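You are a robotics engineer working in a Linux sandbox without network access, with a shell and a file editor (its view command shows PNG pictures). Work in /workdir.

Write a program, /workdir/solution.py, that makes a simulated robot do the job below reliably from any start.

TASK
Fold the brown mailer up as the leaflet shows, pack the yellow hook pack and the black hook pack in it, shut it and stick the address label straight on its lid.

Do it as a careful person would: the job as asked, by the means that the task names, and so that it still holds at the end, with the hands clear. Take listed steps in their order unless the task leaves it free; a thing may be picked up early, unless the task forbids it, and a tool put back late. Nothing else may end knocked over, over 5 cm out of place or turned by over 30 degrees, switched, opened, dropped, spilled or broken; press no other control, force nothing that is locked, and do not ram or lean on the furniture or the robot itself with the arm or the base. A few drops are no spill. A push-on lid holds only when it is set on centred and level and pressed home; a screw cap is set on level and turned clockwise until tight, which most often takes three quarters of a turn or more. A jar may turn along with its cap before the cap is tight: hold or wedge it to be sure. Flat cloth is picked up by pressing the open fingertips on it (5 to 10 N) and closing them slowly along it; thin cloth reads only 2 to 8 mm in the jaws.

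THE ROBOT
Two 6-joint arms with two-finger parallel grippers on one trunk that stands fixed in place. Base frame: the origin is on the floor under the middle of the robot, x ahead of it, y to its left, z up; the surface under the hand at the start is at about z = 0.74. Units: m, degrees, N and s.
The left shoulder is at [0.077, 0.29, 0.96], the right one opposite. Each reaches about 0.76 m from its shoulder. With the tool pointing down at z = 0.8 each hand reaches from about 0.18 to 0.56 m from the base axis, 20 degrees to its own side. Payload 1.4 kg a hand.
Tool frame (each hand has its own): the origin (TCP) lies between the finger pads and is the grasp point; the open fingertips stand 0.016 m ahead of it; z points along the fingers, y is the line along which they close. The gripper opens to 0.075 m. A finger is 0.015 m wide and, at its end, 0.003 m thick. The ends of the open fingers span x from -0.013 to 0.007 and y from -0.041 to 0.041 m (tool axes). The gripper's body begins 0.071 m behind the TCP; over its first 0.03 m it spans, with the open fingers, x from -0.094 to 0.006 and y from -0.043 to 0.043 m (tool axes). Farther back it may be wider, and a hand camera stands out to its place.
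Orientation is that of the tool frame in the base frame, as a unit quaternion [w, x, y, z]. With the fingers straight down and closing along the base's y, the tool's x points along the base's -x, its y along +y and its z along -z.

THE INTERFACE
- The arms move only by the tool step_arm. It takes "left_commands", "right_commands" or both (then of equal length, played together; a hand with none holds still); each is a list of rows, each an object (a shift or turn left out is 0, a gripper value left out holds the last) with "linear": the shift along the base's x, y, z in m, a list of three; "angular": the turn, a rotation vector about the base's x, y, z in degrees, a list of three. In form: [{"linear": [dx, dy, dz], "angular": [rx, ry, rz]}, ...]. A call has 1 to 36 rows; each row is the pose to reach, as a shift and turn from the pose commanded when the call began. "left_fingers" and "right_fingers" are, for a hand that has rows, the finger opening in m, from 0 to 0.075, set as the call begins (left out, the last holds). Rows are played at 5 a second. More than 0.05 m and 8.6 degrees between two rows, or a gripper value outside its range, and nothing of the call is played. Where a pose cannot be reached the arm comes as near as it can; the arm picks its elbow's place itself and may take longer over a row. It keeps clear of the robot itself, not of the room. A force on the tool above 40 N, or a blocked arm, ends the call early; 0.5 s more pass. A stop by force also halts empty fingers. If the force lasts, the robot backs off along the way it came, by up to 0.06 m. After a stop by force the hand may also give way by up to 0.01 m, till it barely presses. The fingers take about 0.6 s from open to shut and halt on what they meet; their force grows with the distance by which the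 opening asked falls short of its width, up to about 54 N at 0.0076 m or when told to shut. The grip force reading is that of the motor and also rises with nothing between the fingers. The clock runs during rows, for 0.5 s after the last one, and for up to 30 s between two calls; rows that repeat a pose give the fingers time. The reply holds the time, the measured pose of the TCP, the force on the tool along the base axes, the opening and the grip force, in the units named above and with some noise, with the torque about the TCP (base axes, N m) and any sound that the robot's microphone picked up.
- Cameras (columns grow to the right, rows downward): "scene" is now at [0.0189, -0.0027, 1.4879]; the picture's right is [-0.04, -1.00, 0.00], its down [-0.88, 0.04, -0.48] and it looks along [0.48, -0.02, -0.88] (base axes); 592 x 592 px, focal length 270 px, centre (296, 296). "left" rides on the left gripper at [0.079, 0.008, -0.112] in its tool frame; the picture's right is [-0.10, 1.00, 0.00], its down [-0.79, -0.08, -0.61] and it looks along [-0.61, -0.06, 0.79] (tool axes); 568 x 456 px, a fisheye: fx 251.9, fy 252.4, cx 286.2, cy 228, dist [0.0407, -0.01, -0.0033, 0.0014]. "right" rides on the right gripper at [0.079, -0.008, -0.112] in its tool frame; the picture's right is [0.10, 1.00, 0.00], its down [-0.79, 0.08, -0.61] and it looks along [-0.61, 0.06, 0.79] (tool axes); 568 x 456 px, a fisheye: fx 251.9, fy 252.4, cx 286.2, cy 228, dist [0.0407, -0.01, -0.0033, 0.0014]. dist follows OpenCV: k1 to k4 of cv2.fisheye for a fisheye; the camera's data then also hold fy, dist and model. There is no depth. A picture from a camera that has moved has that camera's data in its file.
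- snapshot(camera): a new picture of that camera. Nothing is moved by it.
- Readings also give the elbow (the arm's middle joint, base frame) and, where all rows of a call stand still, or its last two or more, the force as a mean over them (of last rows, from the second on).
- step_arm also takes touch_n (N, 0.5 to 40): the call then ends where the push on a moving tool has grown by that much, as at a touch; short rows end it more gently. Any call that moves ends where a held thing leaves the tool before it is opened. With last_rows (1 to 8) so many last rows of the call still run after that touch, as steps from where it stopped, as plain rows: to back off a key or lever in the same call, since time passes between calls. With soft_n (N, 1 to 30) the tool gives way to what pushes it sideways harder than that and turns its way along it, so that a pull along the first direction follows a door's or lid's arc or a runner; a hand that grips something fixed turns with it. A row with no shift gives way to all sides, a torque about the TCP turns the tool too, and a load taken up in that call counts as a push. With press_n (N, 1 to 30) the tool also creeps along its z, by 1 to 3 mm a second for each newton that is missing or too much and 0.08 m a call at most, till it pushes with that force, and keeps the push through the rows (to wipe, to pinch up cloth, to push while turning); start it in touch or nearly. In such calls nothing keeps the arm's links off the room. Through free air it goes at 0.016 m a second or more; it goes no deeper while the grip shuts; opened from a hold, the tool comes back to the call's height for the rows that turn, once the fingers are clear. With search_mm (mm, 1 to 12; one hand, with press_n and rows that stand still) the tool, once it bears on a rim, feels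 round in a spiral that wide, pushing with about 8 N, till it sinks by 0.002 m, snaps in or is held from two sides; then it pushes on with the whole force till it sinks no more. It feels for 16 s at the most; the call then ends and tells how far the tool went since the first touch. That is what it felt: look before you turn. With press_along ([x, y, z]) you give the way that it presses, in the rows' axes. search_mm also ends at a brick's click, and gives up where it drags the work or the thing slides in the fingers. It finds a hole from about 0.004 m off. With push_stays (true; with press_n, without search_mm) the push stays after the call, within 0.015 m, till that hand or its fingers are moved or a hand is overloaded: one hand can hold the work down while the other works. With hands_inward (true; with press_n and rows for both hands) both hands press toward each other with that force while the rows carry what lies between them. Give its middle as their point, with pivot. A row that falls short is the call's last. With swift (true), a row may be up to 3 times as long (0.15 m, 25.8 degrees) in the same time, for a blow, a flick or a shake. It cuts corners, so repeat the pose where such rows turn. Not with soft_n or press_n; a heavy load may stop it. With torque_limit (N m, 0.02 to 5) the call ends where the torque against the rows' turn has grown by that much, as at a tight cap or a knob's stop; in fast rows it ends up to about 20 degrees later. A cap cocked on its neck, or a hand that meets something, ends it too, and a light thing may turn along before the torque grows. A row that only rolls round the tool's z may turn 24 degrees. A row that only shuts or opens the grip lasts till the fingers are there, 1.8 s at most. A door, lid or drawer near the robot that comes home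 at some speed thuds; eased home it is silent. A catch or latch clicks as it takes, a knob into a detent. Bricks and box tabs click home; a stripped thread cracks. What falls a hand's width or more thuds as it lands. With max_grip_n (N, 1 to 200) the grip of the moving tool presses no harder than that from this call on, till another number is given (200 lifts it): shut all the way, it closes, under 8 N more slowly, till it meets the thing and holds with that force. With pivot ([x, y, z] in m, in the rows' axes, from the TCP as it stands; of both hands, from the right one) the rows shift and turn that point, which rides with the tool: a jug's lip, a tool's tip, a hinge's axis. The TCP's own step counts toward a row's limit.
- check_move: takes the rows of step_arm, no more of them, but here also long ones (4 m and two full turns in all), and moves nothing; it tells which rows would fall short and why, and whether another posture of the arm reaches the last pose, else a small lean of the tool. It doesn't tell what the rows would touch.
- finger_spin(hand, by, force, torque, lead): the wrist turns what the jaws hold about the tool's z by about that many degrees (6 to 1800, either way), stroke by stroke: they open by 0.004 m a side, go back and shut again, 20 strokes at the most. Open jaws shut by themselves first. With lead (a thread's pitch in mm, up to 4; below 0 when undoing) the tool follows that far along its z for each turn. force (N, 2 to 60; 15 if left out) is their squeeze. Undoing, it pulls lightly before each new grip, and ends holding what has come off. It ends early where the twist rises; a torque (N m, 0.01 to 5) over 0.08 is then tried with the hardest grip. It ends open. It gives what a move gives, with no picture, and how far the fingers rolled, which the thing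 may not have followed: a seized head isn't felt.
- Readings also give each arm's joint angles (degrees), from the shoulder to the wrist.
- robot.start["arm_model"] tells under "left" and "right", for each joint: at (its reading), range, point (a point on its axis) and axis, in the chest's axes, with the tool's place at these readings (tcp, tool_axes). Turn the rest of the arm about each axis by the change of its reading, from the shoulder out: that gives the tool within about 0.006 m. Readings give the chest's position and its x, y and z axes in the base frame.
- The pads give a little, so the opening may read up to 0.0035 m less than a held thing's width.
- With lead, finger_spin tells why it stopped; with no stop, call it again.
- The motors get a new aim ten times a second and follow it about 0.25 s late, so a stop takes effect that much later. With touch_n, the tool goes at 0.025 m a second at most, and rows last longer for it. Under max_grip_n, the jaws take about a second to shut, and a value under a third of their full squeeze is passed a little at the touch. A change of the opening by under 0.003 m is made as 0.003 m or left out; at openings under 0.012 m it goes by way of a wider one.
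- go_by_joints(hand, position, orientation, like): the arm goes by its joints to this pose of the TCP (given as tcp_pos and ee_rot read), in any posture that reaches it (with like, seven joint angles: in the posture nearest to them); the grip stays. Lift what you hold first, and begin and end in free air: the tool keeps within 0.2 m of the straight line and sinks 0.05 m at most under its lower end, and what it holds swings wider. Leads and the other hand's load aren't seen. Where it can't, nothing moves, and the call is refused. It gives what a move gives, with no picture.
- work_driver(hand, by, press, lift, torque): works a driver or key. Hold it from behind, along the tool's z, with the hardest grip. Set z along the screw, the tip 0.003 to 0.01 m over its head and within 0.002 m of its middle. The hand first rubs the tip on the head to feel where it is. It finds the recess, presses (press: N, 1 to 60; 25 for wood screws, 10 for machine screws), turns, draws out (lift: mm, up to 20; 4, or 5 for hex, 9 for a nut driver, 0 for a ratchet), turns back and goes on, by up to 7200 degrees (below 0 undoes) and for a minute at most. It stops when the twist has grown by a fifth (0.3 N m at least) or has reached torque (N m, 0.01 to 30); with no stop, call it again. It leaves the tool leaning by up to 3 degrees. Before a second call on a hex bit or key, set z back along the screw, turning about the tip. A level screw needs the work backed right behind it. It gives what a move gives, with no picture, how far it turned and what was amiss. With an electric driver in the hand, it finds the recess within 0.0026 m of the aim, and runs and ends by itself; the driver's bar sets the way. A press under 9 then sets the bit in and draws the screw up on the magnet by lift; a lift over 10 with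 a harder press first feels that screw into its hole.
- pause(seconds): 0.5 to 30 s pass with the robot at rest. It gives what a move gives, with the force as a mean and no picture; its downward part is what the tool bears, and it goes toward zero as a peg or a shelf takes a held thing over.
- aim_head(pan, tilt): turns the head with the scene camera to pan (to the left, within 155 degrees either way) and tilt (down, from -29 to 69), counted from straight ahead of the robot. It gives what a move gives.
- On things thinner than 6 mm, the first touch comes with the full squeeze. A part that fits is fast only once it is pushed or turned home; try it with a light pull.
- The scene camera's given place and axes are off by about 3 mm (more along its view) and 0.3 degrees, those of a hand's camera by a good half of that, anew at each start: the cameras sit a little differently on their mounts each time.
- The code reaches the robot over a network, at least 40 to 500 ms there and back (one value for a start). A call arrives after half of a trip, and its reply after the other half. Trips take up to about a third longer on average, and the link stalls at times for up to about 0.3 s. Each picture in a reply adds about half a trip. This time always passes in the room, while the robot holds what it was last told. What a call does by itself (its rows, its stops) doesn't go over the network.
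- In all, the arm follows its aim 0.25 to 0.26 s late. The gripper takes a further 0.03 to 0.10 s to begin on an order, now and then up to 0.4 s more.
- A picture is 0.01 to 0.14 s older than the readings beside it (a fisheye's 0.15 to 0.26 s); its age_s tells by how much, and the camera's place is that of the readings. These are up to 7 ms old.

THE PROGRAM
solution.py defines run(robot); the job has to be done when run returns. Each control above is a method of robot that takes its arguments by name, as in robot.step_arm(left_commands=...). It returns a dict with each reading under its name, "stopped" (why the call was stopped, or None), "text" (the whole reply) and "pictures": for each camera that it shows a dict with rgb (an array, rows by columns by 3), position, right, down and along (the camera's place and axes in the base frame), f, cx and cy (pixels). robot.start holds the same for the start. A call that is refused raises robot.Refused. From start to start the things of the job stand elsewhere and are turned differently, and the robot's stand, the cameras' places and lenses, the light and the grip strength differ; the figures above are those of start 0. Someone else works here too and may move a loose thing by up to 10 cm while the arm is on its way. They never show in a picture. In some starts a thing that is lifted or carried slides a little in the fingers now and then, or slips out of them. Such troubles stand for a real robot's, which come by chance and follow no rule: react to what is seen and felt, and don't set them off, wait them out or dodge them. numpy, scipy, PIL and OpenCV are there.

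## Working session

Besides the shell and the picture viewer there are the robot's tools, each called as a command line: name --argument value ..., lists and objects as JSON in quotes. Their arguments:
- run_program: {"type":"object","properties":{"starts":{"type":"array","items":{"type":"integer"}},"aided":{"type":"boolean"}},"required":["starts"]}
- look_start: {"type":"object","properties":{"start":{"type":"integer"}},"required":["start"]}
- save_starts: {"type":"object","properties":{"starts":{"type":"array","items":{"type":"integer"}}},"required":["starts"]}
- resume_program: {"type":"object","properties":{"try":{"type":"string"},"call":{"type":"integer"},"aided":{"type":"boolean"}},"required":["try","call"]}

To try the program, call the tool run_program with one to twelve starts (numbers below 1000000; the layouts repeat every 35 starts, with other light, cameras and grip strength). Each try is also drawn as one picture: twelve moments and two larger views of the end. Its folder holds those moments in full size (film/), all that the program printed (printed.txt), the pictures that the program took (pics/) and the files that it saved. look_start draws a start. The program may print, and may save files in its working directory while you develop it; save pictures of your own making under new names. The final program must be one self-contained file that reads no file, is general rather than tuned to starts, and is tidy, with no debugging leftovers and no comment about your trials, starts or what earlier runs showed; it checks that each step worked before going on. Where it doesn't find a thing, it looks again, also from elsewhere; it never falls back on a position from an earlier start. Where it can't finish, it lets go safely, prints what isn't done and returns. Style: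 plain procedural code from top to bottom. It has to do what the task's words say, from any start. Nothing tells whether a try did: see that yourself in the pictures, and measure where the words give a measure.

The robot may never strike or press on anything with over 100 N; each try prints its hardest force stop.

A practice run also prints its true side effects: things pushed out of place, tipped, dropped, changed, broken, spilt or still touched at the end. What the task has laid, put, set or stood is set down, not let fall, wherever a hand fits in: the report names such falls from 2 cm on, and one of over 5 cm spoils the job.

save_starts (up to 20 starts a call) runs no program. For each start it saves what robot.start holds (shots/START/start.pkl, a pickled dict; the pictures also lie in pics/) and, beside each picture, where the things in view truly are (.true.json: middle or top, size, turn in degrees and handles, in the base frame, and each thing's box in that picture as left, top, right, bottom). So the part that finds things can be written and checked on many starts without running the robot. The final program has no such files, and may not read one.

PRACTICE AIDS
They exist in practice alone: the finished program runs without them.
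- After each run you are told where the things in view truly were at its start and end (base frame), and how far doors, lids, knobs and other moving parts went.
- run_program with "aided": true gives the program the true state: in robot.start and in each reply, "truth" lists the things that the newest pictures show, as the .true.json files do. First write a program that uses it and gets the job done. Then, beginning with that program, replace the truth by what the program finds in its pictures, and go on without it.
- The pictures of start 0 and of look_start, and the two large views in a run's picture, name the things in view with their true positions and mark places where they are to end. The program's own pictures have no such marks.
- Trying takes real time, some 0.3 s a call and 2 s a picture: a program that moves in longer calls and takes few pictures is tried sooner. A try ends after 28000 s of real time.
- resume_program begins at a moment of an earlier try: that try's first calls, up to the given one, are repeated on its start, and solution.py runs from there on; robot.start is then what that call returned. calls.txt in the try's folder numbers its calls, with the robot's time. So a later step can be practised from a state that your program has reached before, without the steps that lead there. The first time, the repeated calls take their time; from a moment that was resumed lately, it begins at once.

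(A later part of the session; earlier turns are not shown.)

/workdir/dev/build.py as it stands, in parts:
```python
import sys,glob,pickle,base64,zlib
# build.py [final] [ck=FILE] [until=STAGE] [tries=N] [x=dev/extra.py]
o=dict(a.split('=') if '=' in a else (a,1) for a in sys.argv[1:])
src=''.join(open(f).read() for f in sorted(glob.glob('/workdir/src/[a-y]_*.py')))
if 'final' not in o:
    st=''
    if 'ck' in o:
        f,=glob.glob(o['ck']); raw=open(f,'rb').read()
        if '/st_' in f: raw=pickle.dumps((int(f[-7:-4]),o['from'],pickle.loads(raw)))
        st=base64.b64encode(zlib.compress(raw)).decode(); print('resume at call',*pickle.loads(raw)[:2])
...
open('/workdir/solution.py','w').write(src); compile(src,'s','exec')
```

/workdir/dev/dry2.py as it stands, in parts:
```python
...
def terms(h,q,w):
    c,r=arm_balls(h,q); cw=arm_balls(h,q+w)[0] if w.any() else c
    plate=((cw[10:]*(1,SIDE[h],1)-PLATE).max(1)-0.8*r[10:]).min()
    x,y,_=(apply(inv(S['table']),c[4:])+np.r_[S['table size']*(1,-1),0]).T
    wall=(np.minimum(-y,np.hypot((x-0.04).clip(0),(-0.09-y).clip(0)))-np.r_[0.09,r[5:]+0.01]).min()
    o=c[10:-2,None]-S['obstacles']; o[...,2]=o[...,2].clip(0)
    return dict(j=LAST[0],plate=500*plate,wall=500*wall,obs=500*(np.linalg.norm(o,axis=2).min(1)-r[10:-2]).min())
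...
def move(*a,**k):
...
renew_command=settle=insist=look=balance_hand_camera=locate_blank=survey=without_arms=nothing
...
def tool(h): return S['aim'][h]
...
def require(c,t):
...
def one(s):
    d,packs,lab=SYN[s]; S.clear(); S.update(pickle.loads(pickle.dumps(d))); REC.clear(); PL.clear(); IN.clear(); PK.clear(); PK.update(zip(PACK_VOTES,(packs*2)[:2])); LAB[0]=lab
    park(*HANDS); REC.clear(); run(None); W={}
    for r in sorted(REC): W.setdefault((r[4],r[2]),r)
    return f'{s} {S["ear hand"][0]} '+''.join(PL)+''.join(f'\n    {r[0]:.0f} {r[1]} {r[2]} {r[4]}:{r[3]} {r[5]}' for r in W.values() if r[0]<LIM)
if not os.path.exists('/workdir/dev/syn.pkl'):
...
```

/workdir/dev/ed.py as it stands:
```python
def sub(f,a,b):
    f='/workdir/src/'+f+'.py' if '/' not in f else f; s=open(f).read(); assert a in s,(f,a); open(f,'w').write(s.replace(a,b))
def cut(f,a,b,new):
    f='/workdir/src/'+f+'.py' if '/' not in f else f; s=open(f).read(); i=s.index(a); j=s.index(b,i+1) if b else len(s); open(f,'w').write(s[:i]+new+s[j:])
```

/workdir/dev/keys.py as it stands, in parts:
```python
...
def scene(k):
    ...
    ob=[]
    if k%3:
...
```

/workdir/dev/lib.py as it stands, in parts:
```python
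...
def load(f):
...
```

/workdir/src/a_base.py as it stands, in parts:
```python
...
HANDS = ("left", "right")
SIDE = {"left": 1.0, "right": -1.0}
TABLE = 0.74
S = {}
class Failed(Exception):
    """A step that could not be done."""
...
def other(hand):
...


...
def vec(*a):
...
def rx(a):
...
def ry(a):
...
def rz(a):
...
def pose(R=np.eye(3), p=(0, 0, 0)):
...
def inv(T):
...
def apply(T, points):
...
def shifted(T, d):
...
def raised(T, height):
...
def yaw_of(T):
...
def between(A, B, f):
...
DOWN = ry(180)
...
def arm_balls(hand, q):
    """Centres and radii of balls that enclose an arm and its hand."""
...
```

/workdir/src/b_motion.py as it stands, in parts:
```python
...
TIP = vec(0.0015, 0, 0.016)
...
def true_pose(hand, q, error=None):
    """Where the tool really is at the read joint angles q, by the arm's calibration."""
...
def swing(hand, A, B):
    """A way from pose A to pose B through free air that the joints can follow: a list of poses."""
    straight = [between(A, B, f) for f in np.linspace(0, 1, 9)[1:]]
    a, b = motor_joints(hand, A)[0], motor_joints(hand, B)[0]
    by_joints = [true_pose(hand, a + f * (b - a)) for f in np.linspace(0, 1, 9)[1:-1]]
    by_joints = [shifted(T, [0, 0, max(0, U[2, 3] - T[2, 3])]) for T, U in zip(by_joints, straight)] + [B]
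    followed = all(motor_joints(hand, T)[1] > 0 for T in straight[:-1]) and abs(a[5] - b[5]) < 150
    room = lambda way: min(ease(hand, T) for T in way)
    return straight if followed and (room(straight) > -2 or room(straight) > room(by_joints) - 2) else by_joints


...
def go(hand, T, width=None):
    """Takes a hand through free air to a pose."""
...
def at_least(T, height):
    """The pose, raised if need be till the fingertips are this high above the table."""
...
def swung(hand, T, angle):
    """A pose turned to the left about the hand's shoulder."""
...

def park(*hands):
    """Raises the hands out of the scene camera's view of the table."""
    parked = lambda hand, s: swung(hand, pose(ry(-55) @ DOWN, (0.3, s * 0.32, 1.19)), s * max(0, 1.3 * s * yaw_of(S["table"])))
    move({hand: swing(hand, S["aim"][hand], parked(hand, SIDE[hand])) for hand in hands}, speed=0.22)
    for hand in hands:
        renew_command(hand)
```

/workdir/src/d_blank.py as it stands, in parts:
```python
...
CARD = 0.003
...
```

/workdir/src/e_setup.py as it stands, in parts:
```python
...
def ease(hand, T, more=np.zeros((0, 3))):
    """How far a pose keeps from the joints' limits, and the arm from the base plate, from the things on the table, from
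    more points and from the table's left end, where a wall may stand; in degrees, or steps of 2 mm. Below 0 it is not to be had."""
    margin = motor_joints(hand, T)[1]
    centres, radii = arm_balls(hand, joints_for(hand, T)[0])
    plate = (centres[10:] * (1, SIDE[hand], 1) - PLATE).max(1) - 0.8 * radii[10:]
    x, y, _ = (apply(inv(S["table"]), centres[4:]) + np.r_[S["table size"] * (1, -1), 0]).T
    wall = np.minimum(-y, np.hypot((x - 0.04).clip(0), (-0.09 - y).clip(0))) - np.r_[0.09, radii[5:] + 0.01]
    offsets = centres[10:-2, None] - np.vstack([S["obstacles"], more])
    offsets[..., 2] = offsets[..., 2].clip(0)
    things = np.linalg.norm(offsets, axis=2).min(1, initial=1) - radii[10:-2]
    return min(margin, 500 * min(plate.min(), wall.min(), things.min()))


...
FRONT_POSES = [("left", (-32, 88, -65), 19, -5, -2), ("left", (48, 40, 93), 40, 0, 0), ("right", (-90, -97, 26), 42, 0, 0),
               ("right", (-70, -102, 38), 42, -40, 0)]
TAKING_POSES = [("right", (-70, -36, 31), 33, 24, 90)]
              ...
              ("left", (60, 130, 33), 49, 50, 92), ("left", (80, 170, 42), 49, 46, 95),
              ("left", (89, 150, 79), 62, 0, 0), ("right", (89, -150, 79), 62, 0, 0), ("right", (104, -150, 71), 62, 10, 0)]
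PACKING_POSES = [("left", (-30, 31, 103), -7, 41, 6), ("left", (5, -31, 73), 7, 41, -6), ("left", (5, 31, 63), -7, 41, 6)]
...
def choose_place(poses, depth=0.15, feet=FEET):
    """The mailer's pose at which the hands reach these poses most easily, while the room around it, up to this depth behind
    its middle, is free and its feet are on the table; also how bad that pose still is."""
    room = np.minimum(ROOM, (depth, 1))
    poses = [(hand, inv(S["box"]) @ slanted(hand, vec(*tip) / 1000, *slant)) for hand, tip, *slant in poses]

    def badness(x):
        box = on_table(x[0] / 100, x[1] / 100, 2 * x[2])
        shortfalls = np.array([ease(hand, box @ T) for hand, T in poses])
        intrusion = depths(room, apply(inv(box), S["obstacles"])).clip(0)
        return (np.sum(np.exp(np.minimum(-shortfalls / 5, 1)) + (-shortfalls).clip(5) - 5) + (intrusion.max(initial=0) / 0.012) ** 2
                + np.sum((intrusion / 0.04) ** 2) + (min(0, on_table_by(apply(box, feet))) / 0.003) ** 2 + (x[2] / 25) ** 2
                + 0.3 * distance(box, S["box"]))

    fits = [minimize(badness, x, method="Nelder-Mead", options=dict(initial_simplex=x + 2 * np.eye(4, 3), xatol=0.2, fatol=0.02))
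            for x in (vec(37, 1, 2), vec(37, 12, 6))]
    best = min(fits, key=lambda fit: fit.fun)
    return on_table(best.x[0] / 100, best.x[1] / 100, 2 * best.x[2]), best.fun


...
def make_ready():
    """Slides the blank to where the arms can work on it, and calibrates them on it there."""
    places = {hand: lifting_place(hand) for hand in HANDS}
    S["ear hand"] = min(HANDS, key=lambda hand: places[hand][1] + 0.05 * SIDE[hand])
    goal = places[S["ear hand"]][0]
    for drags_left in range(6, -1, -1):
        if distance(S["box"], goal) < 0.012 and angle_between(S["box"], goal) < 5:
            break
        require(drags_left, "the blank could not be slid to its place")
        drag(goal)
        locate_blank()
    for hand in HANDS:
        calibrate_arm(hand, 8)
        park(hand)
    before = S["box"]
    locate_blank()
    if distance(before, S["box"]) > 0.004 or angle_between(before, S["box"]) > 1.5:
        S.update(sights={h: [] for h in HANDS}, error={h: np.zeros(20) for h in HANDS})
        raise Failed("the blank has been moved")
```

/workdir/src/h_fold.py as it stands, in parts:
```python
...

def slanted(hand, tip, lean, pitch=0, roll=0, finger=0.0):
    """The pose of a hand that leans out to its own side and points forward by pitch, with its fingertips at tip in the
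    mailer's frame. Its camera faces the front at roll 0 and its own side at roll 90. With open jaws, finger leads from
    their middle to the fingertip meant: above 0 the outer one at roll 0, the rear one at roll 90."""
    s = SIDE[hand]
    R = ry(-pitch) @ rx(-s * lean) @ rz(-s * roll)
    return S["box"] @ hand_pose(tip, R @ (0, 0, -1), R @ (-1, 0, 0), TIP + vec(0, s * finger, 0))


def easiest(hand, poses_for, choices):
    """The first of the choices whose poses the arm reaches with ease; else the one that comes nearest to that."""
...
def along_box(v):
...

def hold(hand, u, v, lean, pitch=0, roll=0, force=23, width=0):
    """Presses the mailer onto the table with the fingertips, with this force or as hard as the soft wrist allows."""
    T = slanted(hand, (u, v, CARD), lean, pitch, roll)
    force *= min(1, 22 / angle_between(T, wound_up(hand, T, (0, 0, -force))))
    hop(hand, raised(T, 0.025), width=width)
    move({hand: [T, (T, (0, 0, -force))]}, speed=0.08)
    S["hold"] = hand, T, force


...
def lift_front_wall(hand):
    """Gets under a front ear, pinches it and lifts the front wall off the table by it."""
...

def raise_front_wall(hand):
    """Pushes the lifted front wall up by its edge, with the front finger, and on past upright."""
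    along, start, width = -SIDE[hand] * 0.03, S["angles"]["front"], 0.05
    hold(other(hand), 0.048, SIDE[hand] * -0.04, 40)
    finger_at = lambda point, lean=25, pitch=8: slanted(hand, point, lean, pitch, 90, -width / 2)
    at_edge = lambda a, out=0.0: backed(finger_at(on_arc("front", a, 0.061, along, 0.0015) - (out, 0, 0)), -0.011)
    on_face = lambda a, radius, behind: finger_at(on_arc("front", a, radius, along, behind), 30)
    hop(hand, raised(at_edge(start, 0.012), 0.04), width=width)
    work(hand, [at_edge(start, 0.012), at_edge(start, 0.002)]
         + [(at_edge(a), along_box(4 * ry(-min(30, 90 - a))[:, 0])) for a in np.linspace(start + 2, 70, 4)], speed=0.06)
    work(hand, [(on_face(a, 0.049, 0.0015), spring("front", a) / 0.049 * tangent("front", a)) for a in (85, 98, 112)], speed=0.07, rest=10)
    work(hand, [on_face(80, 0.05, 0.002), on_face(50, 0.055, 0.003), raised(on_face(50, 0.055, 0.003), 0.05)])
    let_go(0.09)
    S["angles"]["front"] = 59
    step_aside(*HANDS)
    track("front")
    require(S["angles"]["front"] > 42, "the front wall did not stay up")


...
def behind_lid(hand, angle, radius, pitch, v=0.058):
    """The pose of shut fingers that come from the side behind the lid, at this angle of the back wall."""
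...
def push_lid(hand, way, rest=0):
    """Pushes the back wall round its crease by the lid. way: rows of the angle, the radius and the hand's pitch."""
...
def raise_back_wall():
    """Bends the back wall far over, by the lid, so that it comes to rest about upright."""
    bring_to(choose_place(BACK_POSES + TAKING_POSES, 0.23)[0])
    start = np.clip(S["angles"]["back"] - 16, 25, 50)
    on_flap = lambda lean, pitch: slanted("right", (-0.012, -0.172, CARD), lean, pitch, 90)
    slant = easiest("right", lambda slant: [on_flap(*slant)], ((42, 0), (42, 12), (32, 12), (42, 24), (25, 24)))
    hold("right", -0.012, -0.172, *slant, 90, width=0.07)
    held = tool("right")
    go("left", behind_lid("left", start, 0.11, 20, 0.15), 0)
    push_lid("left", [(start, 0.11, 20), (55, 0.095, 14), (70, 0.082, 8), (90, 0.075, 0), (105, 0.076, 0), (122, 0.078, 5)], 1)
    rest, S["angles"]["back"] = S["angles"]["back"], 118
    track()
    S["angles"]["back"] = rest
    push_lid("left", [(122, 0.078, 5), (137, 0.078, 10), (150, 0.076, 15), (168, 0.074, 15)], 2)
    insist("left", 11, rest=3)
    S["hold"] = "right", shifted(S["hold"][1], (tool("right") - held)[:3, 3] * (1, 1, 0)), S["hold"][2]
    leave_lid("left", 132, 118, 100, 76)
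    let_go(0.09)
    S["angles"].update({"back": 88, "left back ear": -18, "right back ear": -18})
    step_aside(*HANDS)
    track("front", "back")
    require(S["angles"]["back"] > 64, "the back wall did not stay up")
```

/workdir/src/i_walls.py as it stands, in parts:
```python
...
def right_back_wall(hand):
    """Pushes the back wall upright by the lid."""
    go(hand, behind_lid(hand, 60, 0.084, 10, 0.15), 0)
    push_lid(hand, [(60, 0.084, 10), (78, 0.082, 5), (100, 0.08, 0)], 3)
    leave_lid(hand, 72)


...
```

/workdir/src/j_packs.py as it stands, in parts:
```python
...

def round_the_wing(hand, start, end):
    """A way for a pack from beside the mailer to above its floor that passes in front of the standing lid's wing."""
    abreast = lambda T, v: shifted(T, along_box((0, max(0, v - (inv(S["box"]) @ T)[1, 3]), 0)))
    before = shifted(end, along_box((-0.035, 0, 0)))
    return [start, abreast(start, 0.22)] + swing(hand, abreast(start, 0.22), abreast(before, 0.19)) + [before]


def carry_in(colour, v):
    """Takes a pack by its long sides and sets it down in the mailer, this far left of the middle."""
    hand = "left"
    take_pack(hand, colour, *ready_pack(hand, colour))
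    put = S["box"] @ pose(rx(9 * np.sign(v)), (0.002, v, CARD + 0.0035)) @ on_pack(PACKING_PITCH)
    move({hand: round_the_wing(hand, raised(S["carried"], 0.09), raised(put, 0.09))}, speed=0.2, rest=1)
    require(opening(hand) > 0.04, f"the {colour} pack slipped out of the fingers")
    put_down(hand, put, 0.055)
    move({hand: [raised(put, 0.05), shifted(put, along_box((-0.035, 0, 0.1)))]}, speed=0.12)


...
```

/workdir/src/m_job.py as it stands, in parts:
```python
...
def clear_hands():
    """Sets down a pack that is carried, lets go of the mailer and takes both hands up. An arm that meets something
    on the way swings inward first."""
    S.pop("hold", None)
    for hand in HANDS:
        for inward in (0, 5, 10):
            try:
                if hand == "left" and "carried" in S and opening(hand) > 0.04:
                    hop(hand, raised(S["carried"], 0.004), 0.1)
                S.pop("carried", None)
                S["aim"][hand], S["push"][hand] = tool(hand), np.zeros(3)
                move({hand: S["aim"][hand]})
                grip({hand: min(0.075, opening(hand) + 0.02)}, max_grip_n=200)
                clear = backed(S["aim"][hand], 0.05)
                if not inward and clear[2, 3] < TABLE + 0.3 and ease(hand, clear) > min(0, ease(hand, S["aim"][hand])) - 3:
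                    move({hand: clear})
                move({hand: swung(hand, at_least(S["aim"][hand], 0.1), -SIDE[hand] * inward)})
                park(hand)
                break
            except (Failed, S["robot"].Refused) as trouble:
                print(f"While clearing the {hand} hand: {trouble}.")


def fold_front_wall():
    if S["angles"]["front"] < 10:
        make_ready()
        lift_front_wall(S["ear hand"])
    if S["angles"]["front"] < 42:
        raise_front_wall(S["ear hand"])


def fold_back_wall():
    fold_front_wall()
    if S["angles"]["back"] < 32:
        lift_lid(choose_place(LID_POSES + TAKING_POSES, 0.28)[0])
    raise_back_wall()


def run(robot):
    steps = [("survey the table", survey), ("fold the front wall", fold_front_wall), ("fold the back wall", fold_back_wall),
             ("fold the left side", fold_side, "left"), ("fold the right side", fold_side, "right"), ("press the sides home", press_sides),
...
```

```bash
cd /workdir; export OMP_NUM_THREADS=1; cat > /tmp/t.py <<'E'
exec(open('/workdir/dev/dry2.py').read().split("if __name__")[0])
np.set_printoptions(precision=3,suppress=True)
d=pickle.load(open('/workdir/runs/100_start1/st_244.pkl','rb')); S.clear(); S.update(d); print(S['table'][:2,3],S['table size'],yaw_of(S['table']))
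for dz in (0,-0.05,-.09):
    q=_mj('left',raised(S['aim']['left'],dz))[0]; c,rad=arm_balls('left',q); print(terms('left',q,np.zeros(6)))
print(np.c_[c,rad][4:11])
for r in (1,3,7,9,26,31):
    d=pickle.load(open(glob.glob(f'/workdir/runs/100_start{r}/ck_*fold_back_wall.pkl' if r!=26 else '/workdir/runs/100_start26/ck_*front_wall.pkl')[0],'rb'))[2]; print(r,d['table'][:2,3]+d['table size']*(-1,1),yaw_of(d['table']))
E
python3 /tmp/t.py; grep -n "def arm_balls" -A 16 src/a_base.py src/c_camera.py | cut -d- -f3-; grep -l "leant" runs/09[4-9]*/log.txt runs/100*/log.txt; python3 - <<'E'
from PIL import Image
import glob
fs=[sorted(glob.glob('/workdir/runs/100_start7/pics/*scene.png'))[-1],'/workdir/runs/100_start7/film/11_378s.png',sorted(glob.glob('/workdir/runs/100_start1/pics/*scene.png'))[2]]
m=Image.new('RGB',(1900,592)); x=0
for f in fs:
    im=Image.open(f); im=im.resize((im.width*592//im.height,592)); m.paste(im,(x,0)); x+=im.width
m.save('/workdir/dev/m.png')
E
```

```text
[ 0.655 -0.02 ] [0.32  0.545] -1.4033418597069752e-14
{'j': 0, 'plate': np.float64(126.26850788781313), 'wall': np.float64(5.172702356738116), 'obs': np.float64(57.3697432929936)}
{'j': 0, 'plate': np.float64(126.33193661694509), 'wall': np.float64(3.5355047506690216), 'obs': np.float64(35.8934584013816)}
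{'j': 0, 'plate': np.float64(126.37736900966433), 'wall': np.float64(1.7325768536534947), 'obs': np.float64(16.142512037145533)}
[[0.267 0.342 1.143 0.06 ]
 [0.348 0.358 1.127 0.05 ]
 [0.376 0.364 1.085 0.05 ]
 [0.404 0.369 1.044 0.05 ]
 [0.426 0.374 1.011 0.05 ]
 [0.45  0.378 0.974 0.05 ]
 [0.45  0.378 0.974 0.04 ]]
1 [0.335 0.525] -1.4033418597069752e-14
3 [0.285 0.63 ] -1.4033418597069752e-14
7 [0.23  0.535] -1.4033418597069752e-14
9 [0.326 0.529] -0.36033630371096004
26 [0.19 0.68] -1.4033418597069752e-14
31 [0.192 0.582] 0.35367318987846375
src/a_base.py:161:def arm_balls(hand, q):
    """Centres and radii of balls that enclose an arm and its hand."""
    shoulder, elbow, link, wrist, tool = arm_frames(hand, q)
    upper = [apply(shoulder, (0, 0, z)) for z in (0, 0.07, 0.13, 0.2, UPPER)]
    fore = [apply(elbow, (x, 0, 0.06)) for x in (0.06, 0.11, 0.16, 0.2, 0.245)]
    housing = apply(link, [(0, 0, 0), (0, 0, -WRIST), (0.055, 0, -WRIST), (0.055, 0, -0.03)])
    gripper = apply(tool, [(-0.044, 0, -0.125), (-0.044, 0, -0.085), (0.08, 0, -0.112), (0.035, 0, -0.12), (0.045, 0, -0.065),
                           (-0.04, 0, -0.04), (0, 0, -0.01)])
    return np.vstack(upper + fore + [housing, gripper]), np.r_[[0.06] * 5, [0.05] * 5, [0.04] * 4, 0.06, 0.06, 0.03, 0.03, 0.005, 0.05, 0.04]


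def read_pose(reply, hand):
    return pose(Rotation.from_quat(np.roll(reply[hand + "_ee_rot"], -1)).as_matrix(), reply[hand + "_tcp_pos"])


def read_joints(reply, hand):
    return np.delete(np.array(reply[hand + "_joint angles"], float), 2)
runs/094_start9/log.txt
runs/097_start2/log.txt
runs/097_start3/log.txt
runs/100_start1/log.txt
runs/100_start7/log.txt
```

View /workdir/dev/m.png

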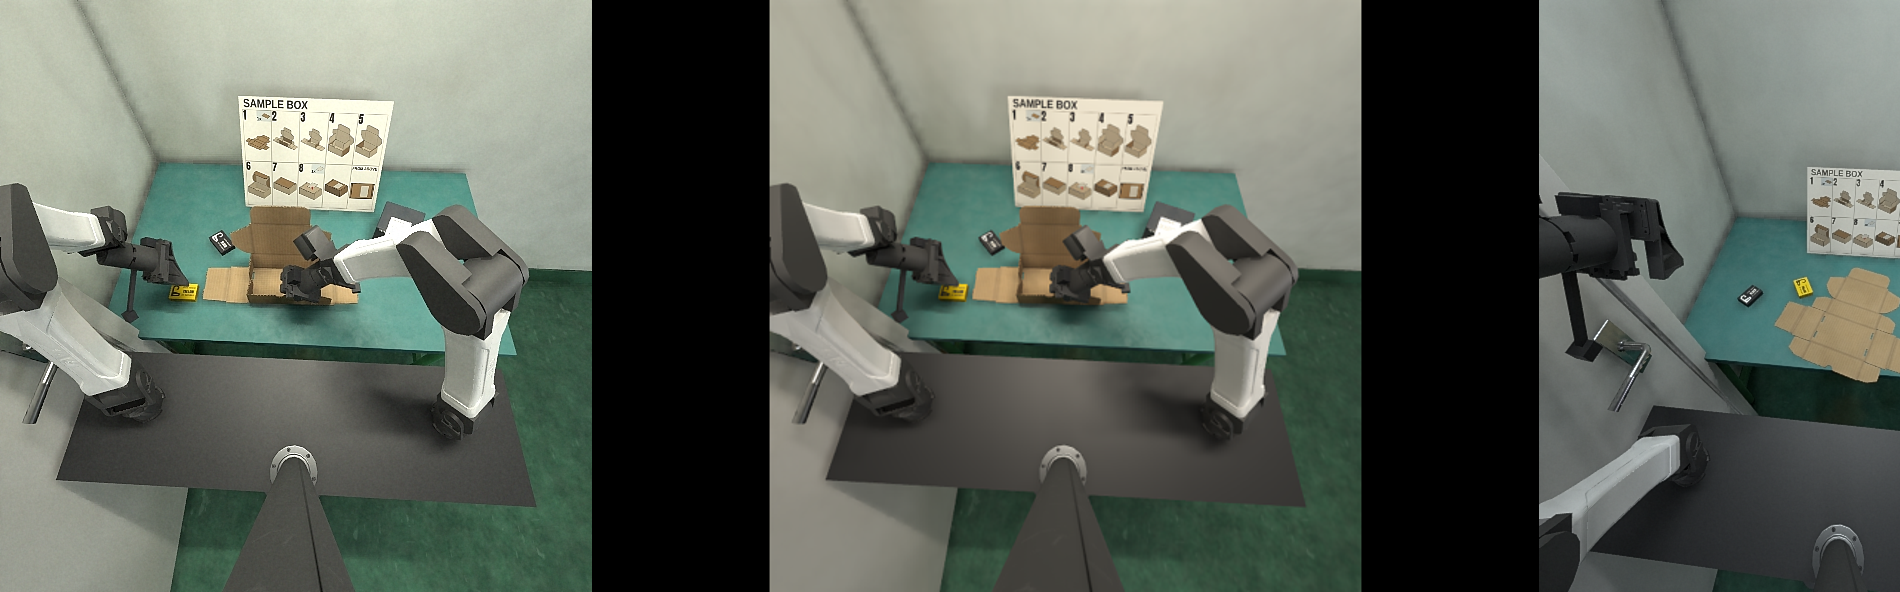

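```bash
cd /workdir; cat > /tmp/e.py <<'E'
exec(open('dev/ed.py').read())
sub('e_setup','np.r_[0.09, radii[5:] + 0.01]','np.r_[0.098, radii[5:] + 0.018]')
sub('dev/dry2.py','np.r_[0.09,r[5:]+0.01]','np.r_[0.098,r[5:]+0.018]')
cut('e_setup','    fits = [minimize(badness','    best = min(fits','''    starts = sorted((vec(*x) for x in itertools.product((34, 38, 42), range(-12, 29, 8), (-6, 0, 6))), key=badness)[:3]
    fits = [minimize(badness, x, method="Nelder-Mead", options=dict(initial_simplex=x + 2 * np.eye(4, 3), xatol=0.2, fatol=0.02)) for x in starts]
''')
sub('e_setup','("right", (-70, -102, 38), 42, -40, 0)]','("right", (-70, -102, 38), 42, -40, 0), ("right", (-88, -28, 14), 25, 8, 90)]')
sub('b_motion','''    by_joints = [true_pose(hand, a + f * (b - a)) for f in np.linspace(0, 1, 9)[1:-1]]
    by_joints = [shifted(T, [0, 0, max(0, U[2, 3] - T[2, 3])]) for T, U in zip(by_joints, straight)] + [B]
''','''    lowest = min(apply(T, TIP)[2] for T in (A, B)) - TABLE
    by_joints = [at_least(true_pose(hand, a + f * (b - a)), lowest) for f in np.linspace(0, 1, 9)[1:-1]] + [B]
''')
cut('b_motion','def park(',None,'''def parked(hand):
    s = SIDE[hand]
    return swung(hand, pose(ry(-55) @ DOWN, (0.3, s * 0.32, 1.19)), s * max(0, 1.3 * s * yaw_of(S["table"])))


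def park(*hands):
    """Raises the hands out of the scene camera's view of the table."""
    move({hand: swing(hand, S["aim"][hand], parked(hand)) for hand in hands}, speed=0.22)
    for hand in hands:
        renew_command(hand)
''')
sub('m_job','''                move({hand: swung(hand, at_least(S["aim"][hand], 0.1), -SIDE[hand] * inward)})
''','''                up = swung(hand, at_least(S["aim"][hand], 0.1), -SIDE[hand] * inward)
                move({hand: easiest(hand, lambda T: [T], [between(up, parked(hand), f) for f in (0, 0.1, 0.2, 0.3)])})
''')
cut('j_packs','def round_the_wing','def carry_in','''def round_the_wing(hand, start, end):
    """A way for a pack from beside the mailer to above its floor that passes round the standing lid's wing."""
    def clear(T):
        u, v, _ = (inv(S["box"]) @ T)[:3, 3]
        return shifted(T, along_box((0, max(0, 0.21 - 1.2 * max(0, abs(u - 0.055) - 0.04) - v), 0)))

    before = shifted(end, along_box((-0.035, 0, 0)))
    return [start] + [clear(T) for T in swing(hand, start, clear(before))] + [before]


''')
sub('h_fold','def slanted(hand, tip, lean, pitch=0, roll=0, finger=0.0):','def slanted(hand, tip, lean, pitch=0, roll=0, finger=0.0, yaw=0):')
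sub('h_fold','''rear one at roll 90."""''','''rear one at roll 90.
    yaw swings the leaning hand round toward the front."""''')
sub('h_fold','R = ry(-pitch) @ rx(-s * lean)','R = rz(s * yaw) @ ry(-pitch) @ rx(-s * lean)')
sub('h_fold','''def hold(hand, u, v, lean, pitch=0, roll=0, force=23, width=0):''','''def hold(hand, u, v, lean, pitch=0, roll=0, force=23, width=0, yaw=0):''')
sub('h_fold','T = slanted(hand, (u, v, CARD), lean, pitch, roll)','T = slanted(hand, (u, v, CARD), lean, pitch, roll, yaw=yaw)')
cut('h_fold','    on_flap = lambda lean, pitch','    held = tool("right")','''    yaw = easiest("right", lambda yaw: [slanted("right", (-0.012, -0.172, CARD), 42, 0, 90, yaw=yaw)], (0, 15, -15, 30, 45))
    hold("right", -0.012, -0.172, 42, 0, 90, width=0.07, yaw=yaw)
''')
sub('h_fold','''    require(S["angles"]["back"] > 64, "the back wall did not stay up")
''','')
sub('m_job','''    raise_back_wall()
''','''    raise_back_wall()
    if S["angles"]["back"] < 74:
        raise_back_wall()
    require(S["angles"]["back"] > 66, "the back wall did not stay up")
''')
sub('i_walls','''    go(hand, behind_lid(hand, 60, 0.084, 10, 0.15), 0)
    push_lid(hand, [(60, 0.084, 10), (78''','''    start = np.clip(S["angles"]["back"] - 22, 40, 60)
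    go(hand, behind_lid(hand, start, 0.084, 70 - start, 0.15), 0)
    push_lid(hand, [(start, 0.084, 70 - start), (78''')
sub('h_fold','''def raise_front_wall(hand):
    """Pushes the lifted front wall up by its edge, with the front finger, and on past upright."""
    along, start, width = -SIDE[hand] * 0.03, S["angles"]["front"], 0.05
    hold(other(hand), 0.048, SIDE[hand] * -0.04, 40)
''','''def raise_front_wall():
    """Pushes the lifted front wall up by its edge, with the front finger, and on past upright."""
    hand = max(HANDS, key=lambda hand: min(ease(hand, slanted(hand, (-0.088, SIDE[hand] * 0.028, 0.014), 25, 8, 90)),
                                           ease(hand, slanted(hand, (-0.08, SIDE[hand] * 0.028, 0.085), 25, 8, 90)),
                                           ease(other(hand), slanted(other(hand), (0.048, SIDE[hand] * -0.04, 0.085), 40))))
    along, start, width = -SIDE[hand] * 0.03, S["angles"]["front"], 0.066
    hold(other(hand), 0.048, SIDE[hand] * -0.04, 40)
''')
sub('m_job','raise_front_wall(S["ear hand"])','raise_front_wall()')
sub('m_job','''        make_ready()
        lift_front_wall(S["ear hand"])''','''        lift_front_wall(make_ready())''')
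sub('e_setup','''and calibrates them on it there."""''','''and calibrates them on it there. Gives the hand that is to lift it."""''')
sub('e_setup','S["ear hand"]','lifter')
sub('e_setup','''        raise Failed("the blank has been moved")
''','''        raise Failed("the blank has been moved")
    return lifter
''')
sub('dev/dry2.py','{S["ear hand"][0]} ','')
E
python3 /tmp/e.py; grep -n "^import\|^from" src/a_base.py; export OMP_NUM_THREADS=1 OPENBLAS_NUM_THREADS=1; time LIM=-3 python3 dev/dry2.py
```

```text
1:import itertools
2:import math
3:import re
5:import cv2
6:import numpy as np
7:from scipy.optimize import least_squares, minimize
8:from scipy.spatial.transform import Rotation
0 d(35,-2,10)(38,-2,-1)(32,-5,-17)(39,-1,-7)(40,-1,-4)
1 d(44,-6,1)(43,-5,-1)(41,-9,-6)(41,-7,-5)turn(42,-2,-5)
2 d(40,5,-1)(38,4,-5)(35,-8,-12)(34,-6,-3)(40,5,-1)
3 d(41,14,1)(37,5,-6)(40,11,8)(38,17,10)draw(40,5,1)
4 d(37,26,5)(44,9,16)(41,14,8)(39,16,9)(41,15,1)
    -14 j r stick_label:one>stick_label (291, -25, 75)
    -5 j l wing_left:crease_wing>hop (75, 147, 144)
5 d(38,11,3)(37,6,-4)(32,-3,-18)(36,18,10)(40,7,-0)
    -4 obs r side_left:right_back_wall>push_lid (104, -58, 70)
6 d(41,11,1)(37,3,-6)(39,11,8)(38,15,10)(40,4,-1)
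7 d(39,-2,-1)(40,-0,-3)(36,-14,-10)(38,-11,-9)(40,2,-3)
8 d(41,11,1)(39,3,-2)(35,-10,-12)(36,11,0)draw(40,6,0)
9 d(43,2,-3)(39,-1,-6)(45,2,1)(38,4,-6)turndraw(40,1,-4)
    -24 wall l pack_yellow:seek>park (-24, 312, 228)
10 d(35,-0,11)(38,-1,-1)(36,3,-1)(36,4,9)turn(40,1,-2)
11 d(40,10,1)(41,1,-2)(38,-11,-8)(39,-9,-7)(40,5,-0)
12 d(41,8,0)(38,4,-0)(42,7,4)(42,11,5)turndrawturn(40,3,-1)
13 d(39,10,-2)(38,5,-3)(39,7,12)(35,11,-2)(40,6,0)
14 d(35,11,12)(36,6,-6)(39,11,10)(35,16,14)(40,5,0)
15 dd(36,29,6)(37,20,6)(41,15,8)(39,18,10)(40,17,4)
    -18 j r front_wall:fold_front_wall>raise_front_wall (-48, -31, 51)
    -12 j r side_left:right_back_wall>leave_lid (88, -58, 79)
    -4 j l wing_left:crease_wing>hop (75, 147, 144)
    -4 j l back_wall:raise_back_wall>leave_lid (83, 150, 81)
16 d(35,11,12)(39,6,1)(35,-7,-12)(35,17,9)turn(40,6,1)
    -3 obs r side_left:right_back_wall>push_lid (104, -57, 70)
17 d(42,17,1)(37,6,-4)(41,12,8)(37,18,12)(40,6,1)
18 d(41,0,-1)(41,-4,-2)(36,-14,-12)(39,0,-3)(40,-0,-3)
19 ddd(35,10,11)(38,4,-3)(34,-9,-16)(36,11,-2)drawFAILED a pack is out of reach(41,5,-3)
20 d(42,6,-1)(41,-3,-3)(36,-2,-9)(40,2,-4)drawturn(42,-1,-4)
21 d(36,-6,-3)(36,-6,-2)(32,-16,-17)(38,-7,-9)(40,3,-1)
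22 d(41,18,2)(38,8,-1)(33,-4,-16)(34,20,8)(39,9,1)
23 d(36,7,-2)(36,8,-2)(34,-8,-14)(34,21,14)turn(39,9,2)
24 d(40,13,3)(39,13,4)(36,3,-10)(35,4,-4)drawturn(39,10,2)
    -7 obs r side_left:right_back_wall>push_lid (104, -73, 70)
25 d(41,3,-0)(38,4,-0)(39,9,7)(40,11,7)(40,2,-2)
26 d(36,9,7)(39,5,1)(36,-8,-10)(35,19,13)turn(40,6,0)
27 d(37,29,-6)(41,21,17)(41,21,7)(35,26,12)turn(42,21,6)
    -40 j r shut_lid:one>shut_lid (52, -7, 55)
    -27 j r side_left:right_back_wall>leave_lid (71, -65, 79)
    -23 j l side_left:right_back_wall>leave_lid (75, 145, 79)
    -23 j r stick_label:one>stick_label (-34, -32, 75)
    -12 j l front_wall:fold_front_wall>lift_front_wall (-69, 102, 37)
    -10 j l wing_left:crease_wing>hop (75, 147, 144)
28 d(35,-0,11)(36,-1,-4)(40,-1,6)(35,5,4)(40,0,-4)
29 d(35,7,11)(38,6,-1)(33,-10,-18)(38,14,6)turn(40,4,-0)
30 d(42,1,-3)(41,1,-1)(40,-1,-3)(42,2,-0)(42,-1,-4)
31 d(36,-3,-4)(37,-4,-3)(32,-9,-19)(38,6,-3)drawturn(40,-2,-3)
32 d(35,8,12)(37,5,-4)(42,8,4)(40,14,7)(40,3,-1)
33 d(35,5,11)(33,-0,-14)(42,4,4)(38,12,10)(40,2,-2)
    -15 j r stick_label:one>stick_label (-86, -381, 82)
    -5 plate r back_wall:raise_back_wall>push_lid (-11, -171, 3)
34 d(40,10,-1)(38,5,0)(35,-9,-12)(36,12,0)(40,6,-0)
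    -4 obs r side_left:right_back_wall>push_lid (104, -57, 70)
real	3m23.584s
user	6m41.829s
sys	0m0.550s
```

```bash
cd /workdir; cat > /tmp/e.py <<'E'
exec(open('dev/ed.py').read())
sub('e_setup','("right", (104, -150, 71), 62, 10, 0)]','("right", (104, -150, 71), 62, 10, 0),\n              ("right", (104, -58, 71), 62, 10, 0)]')
E
python3 /tmp/e.py; python3 dev/build.py tries=3
```

```text
(no output)
```

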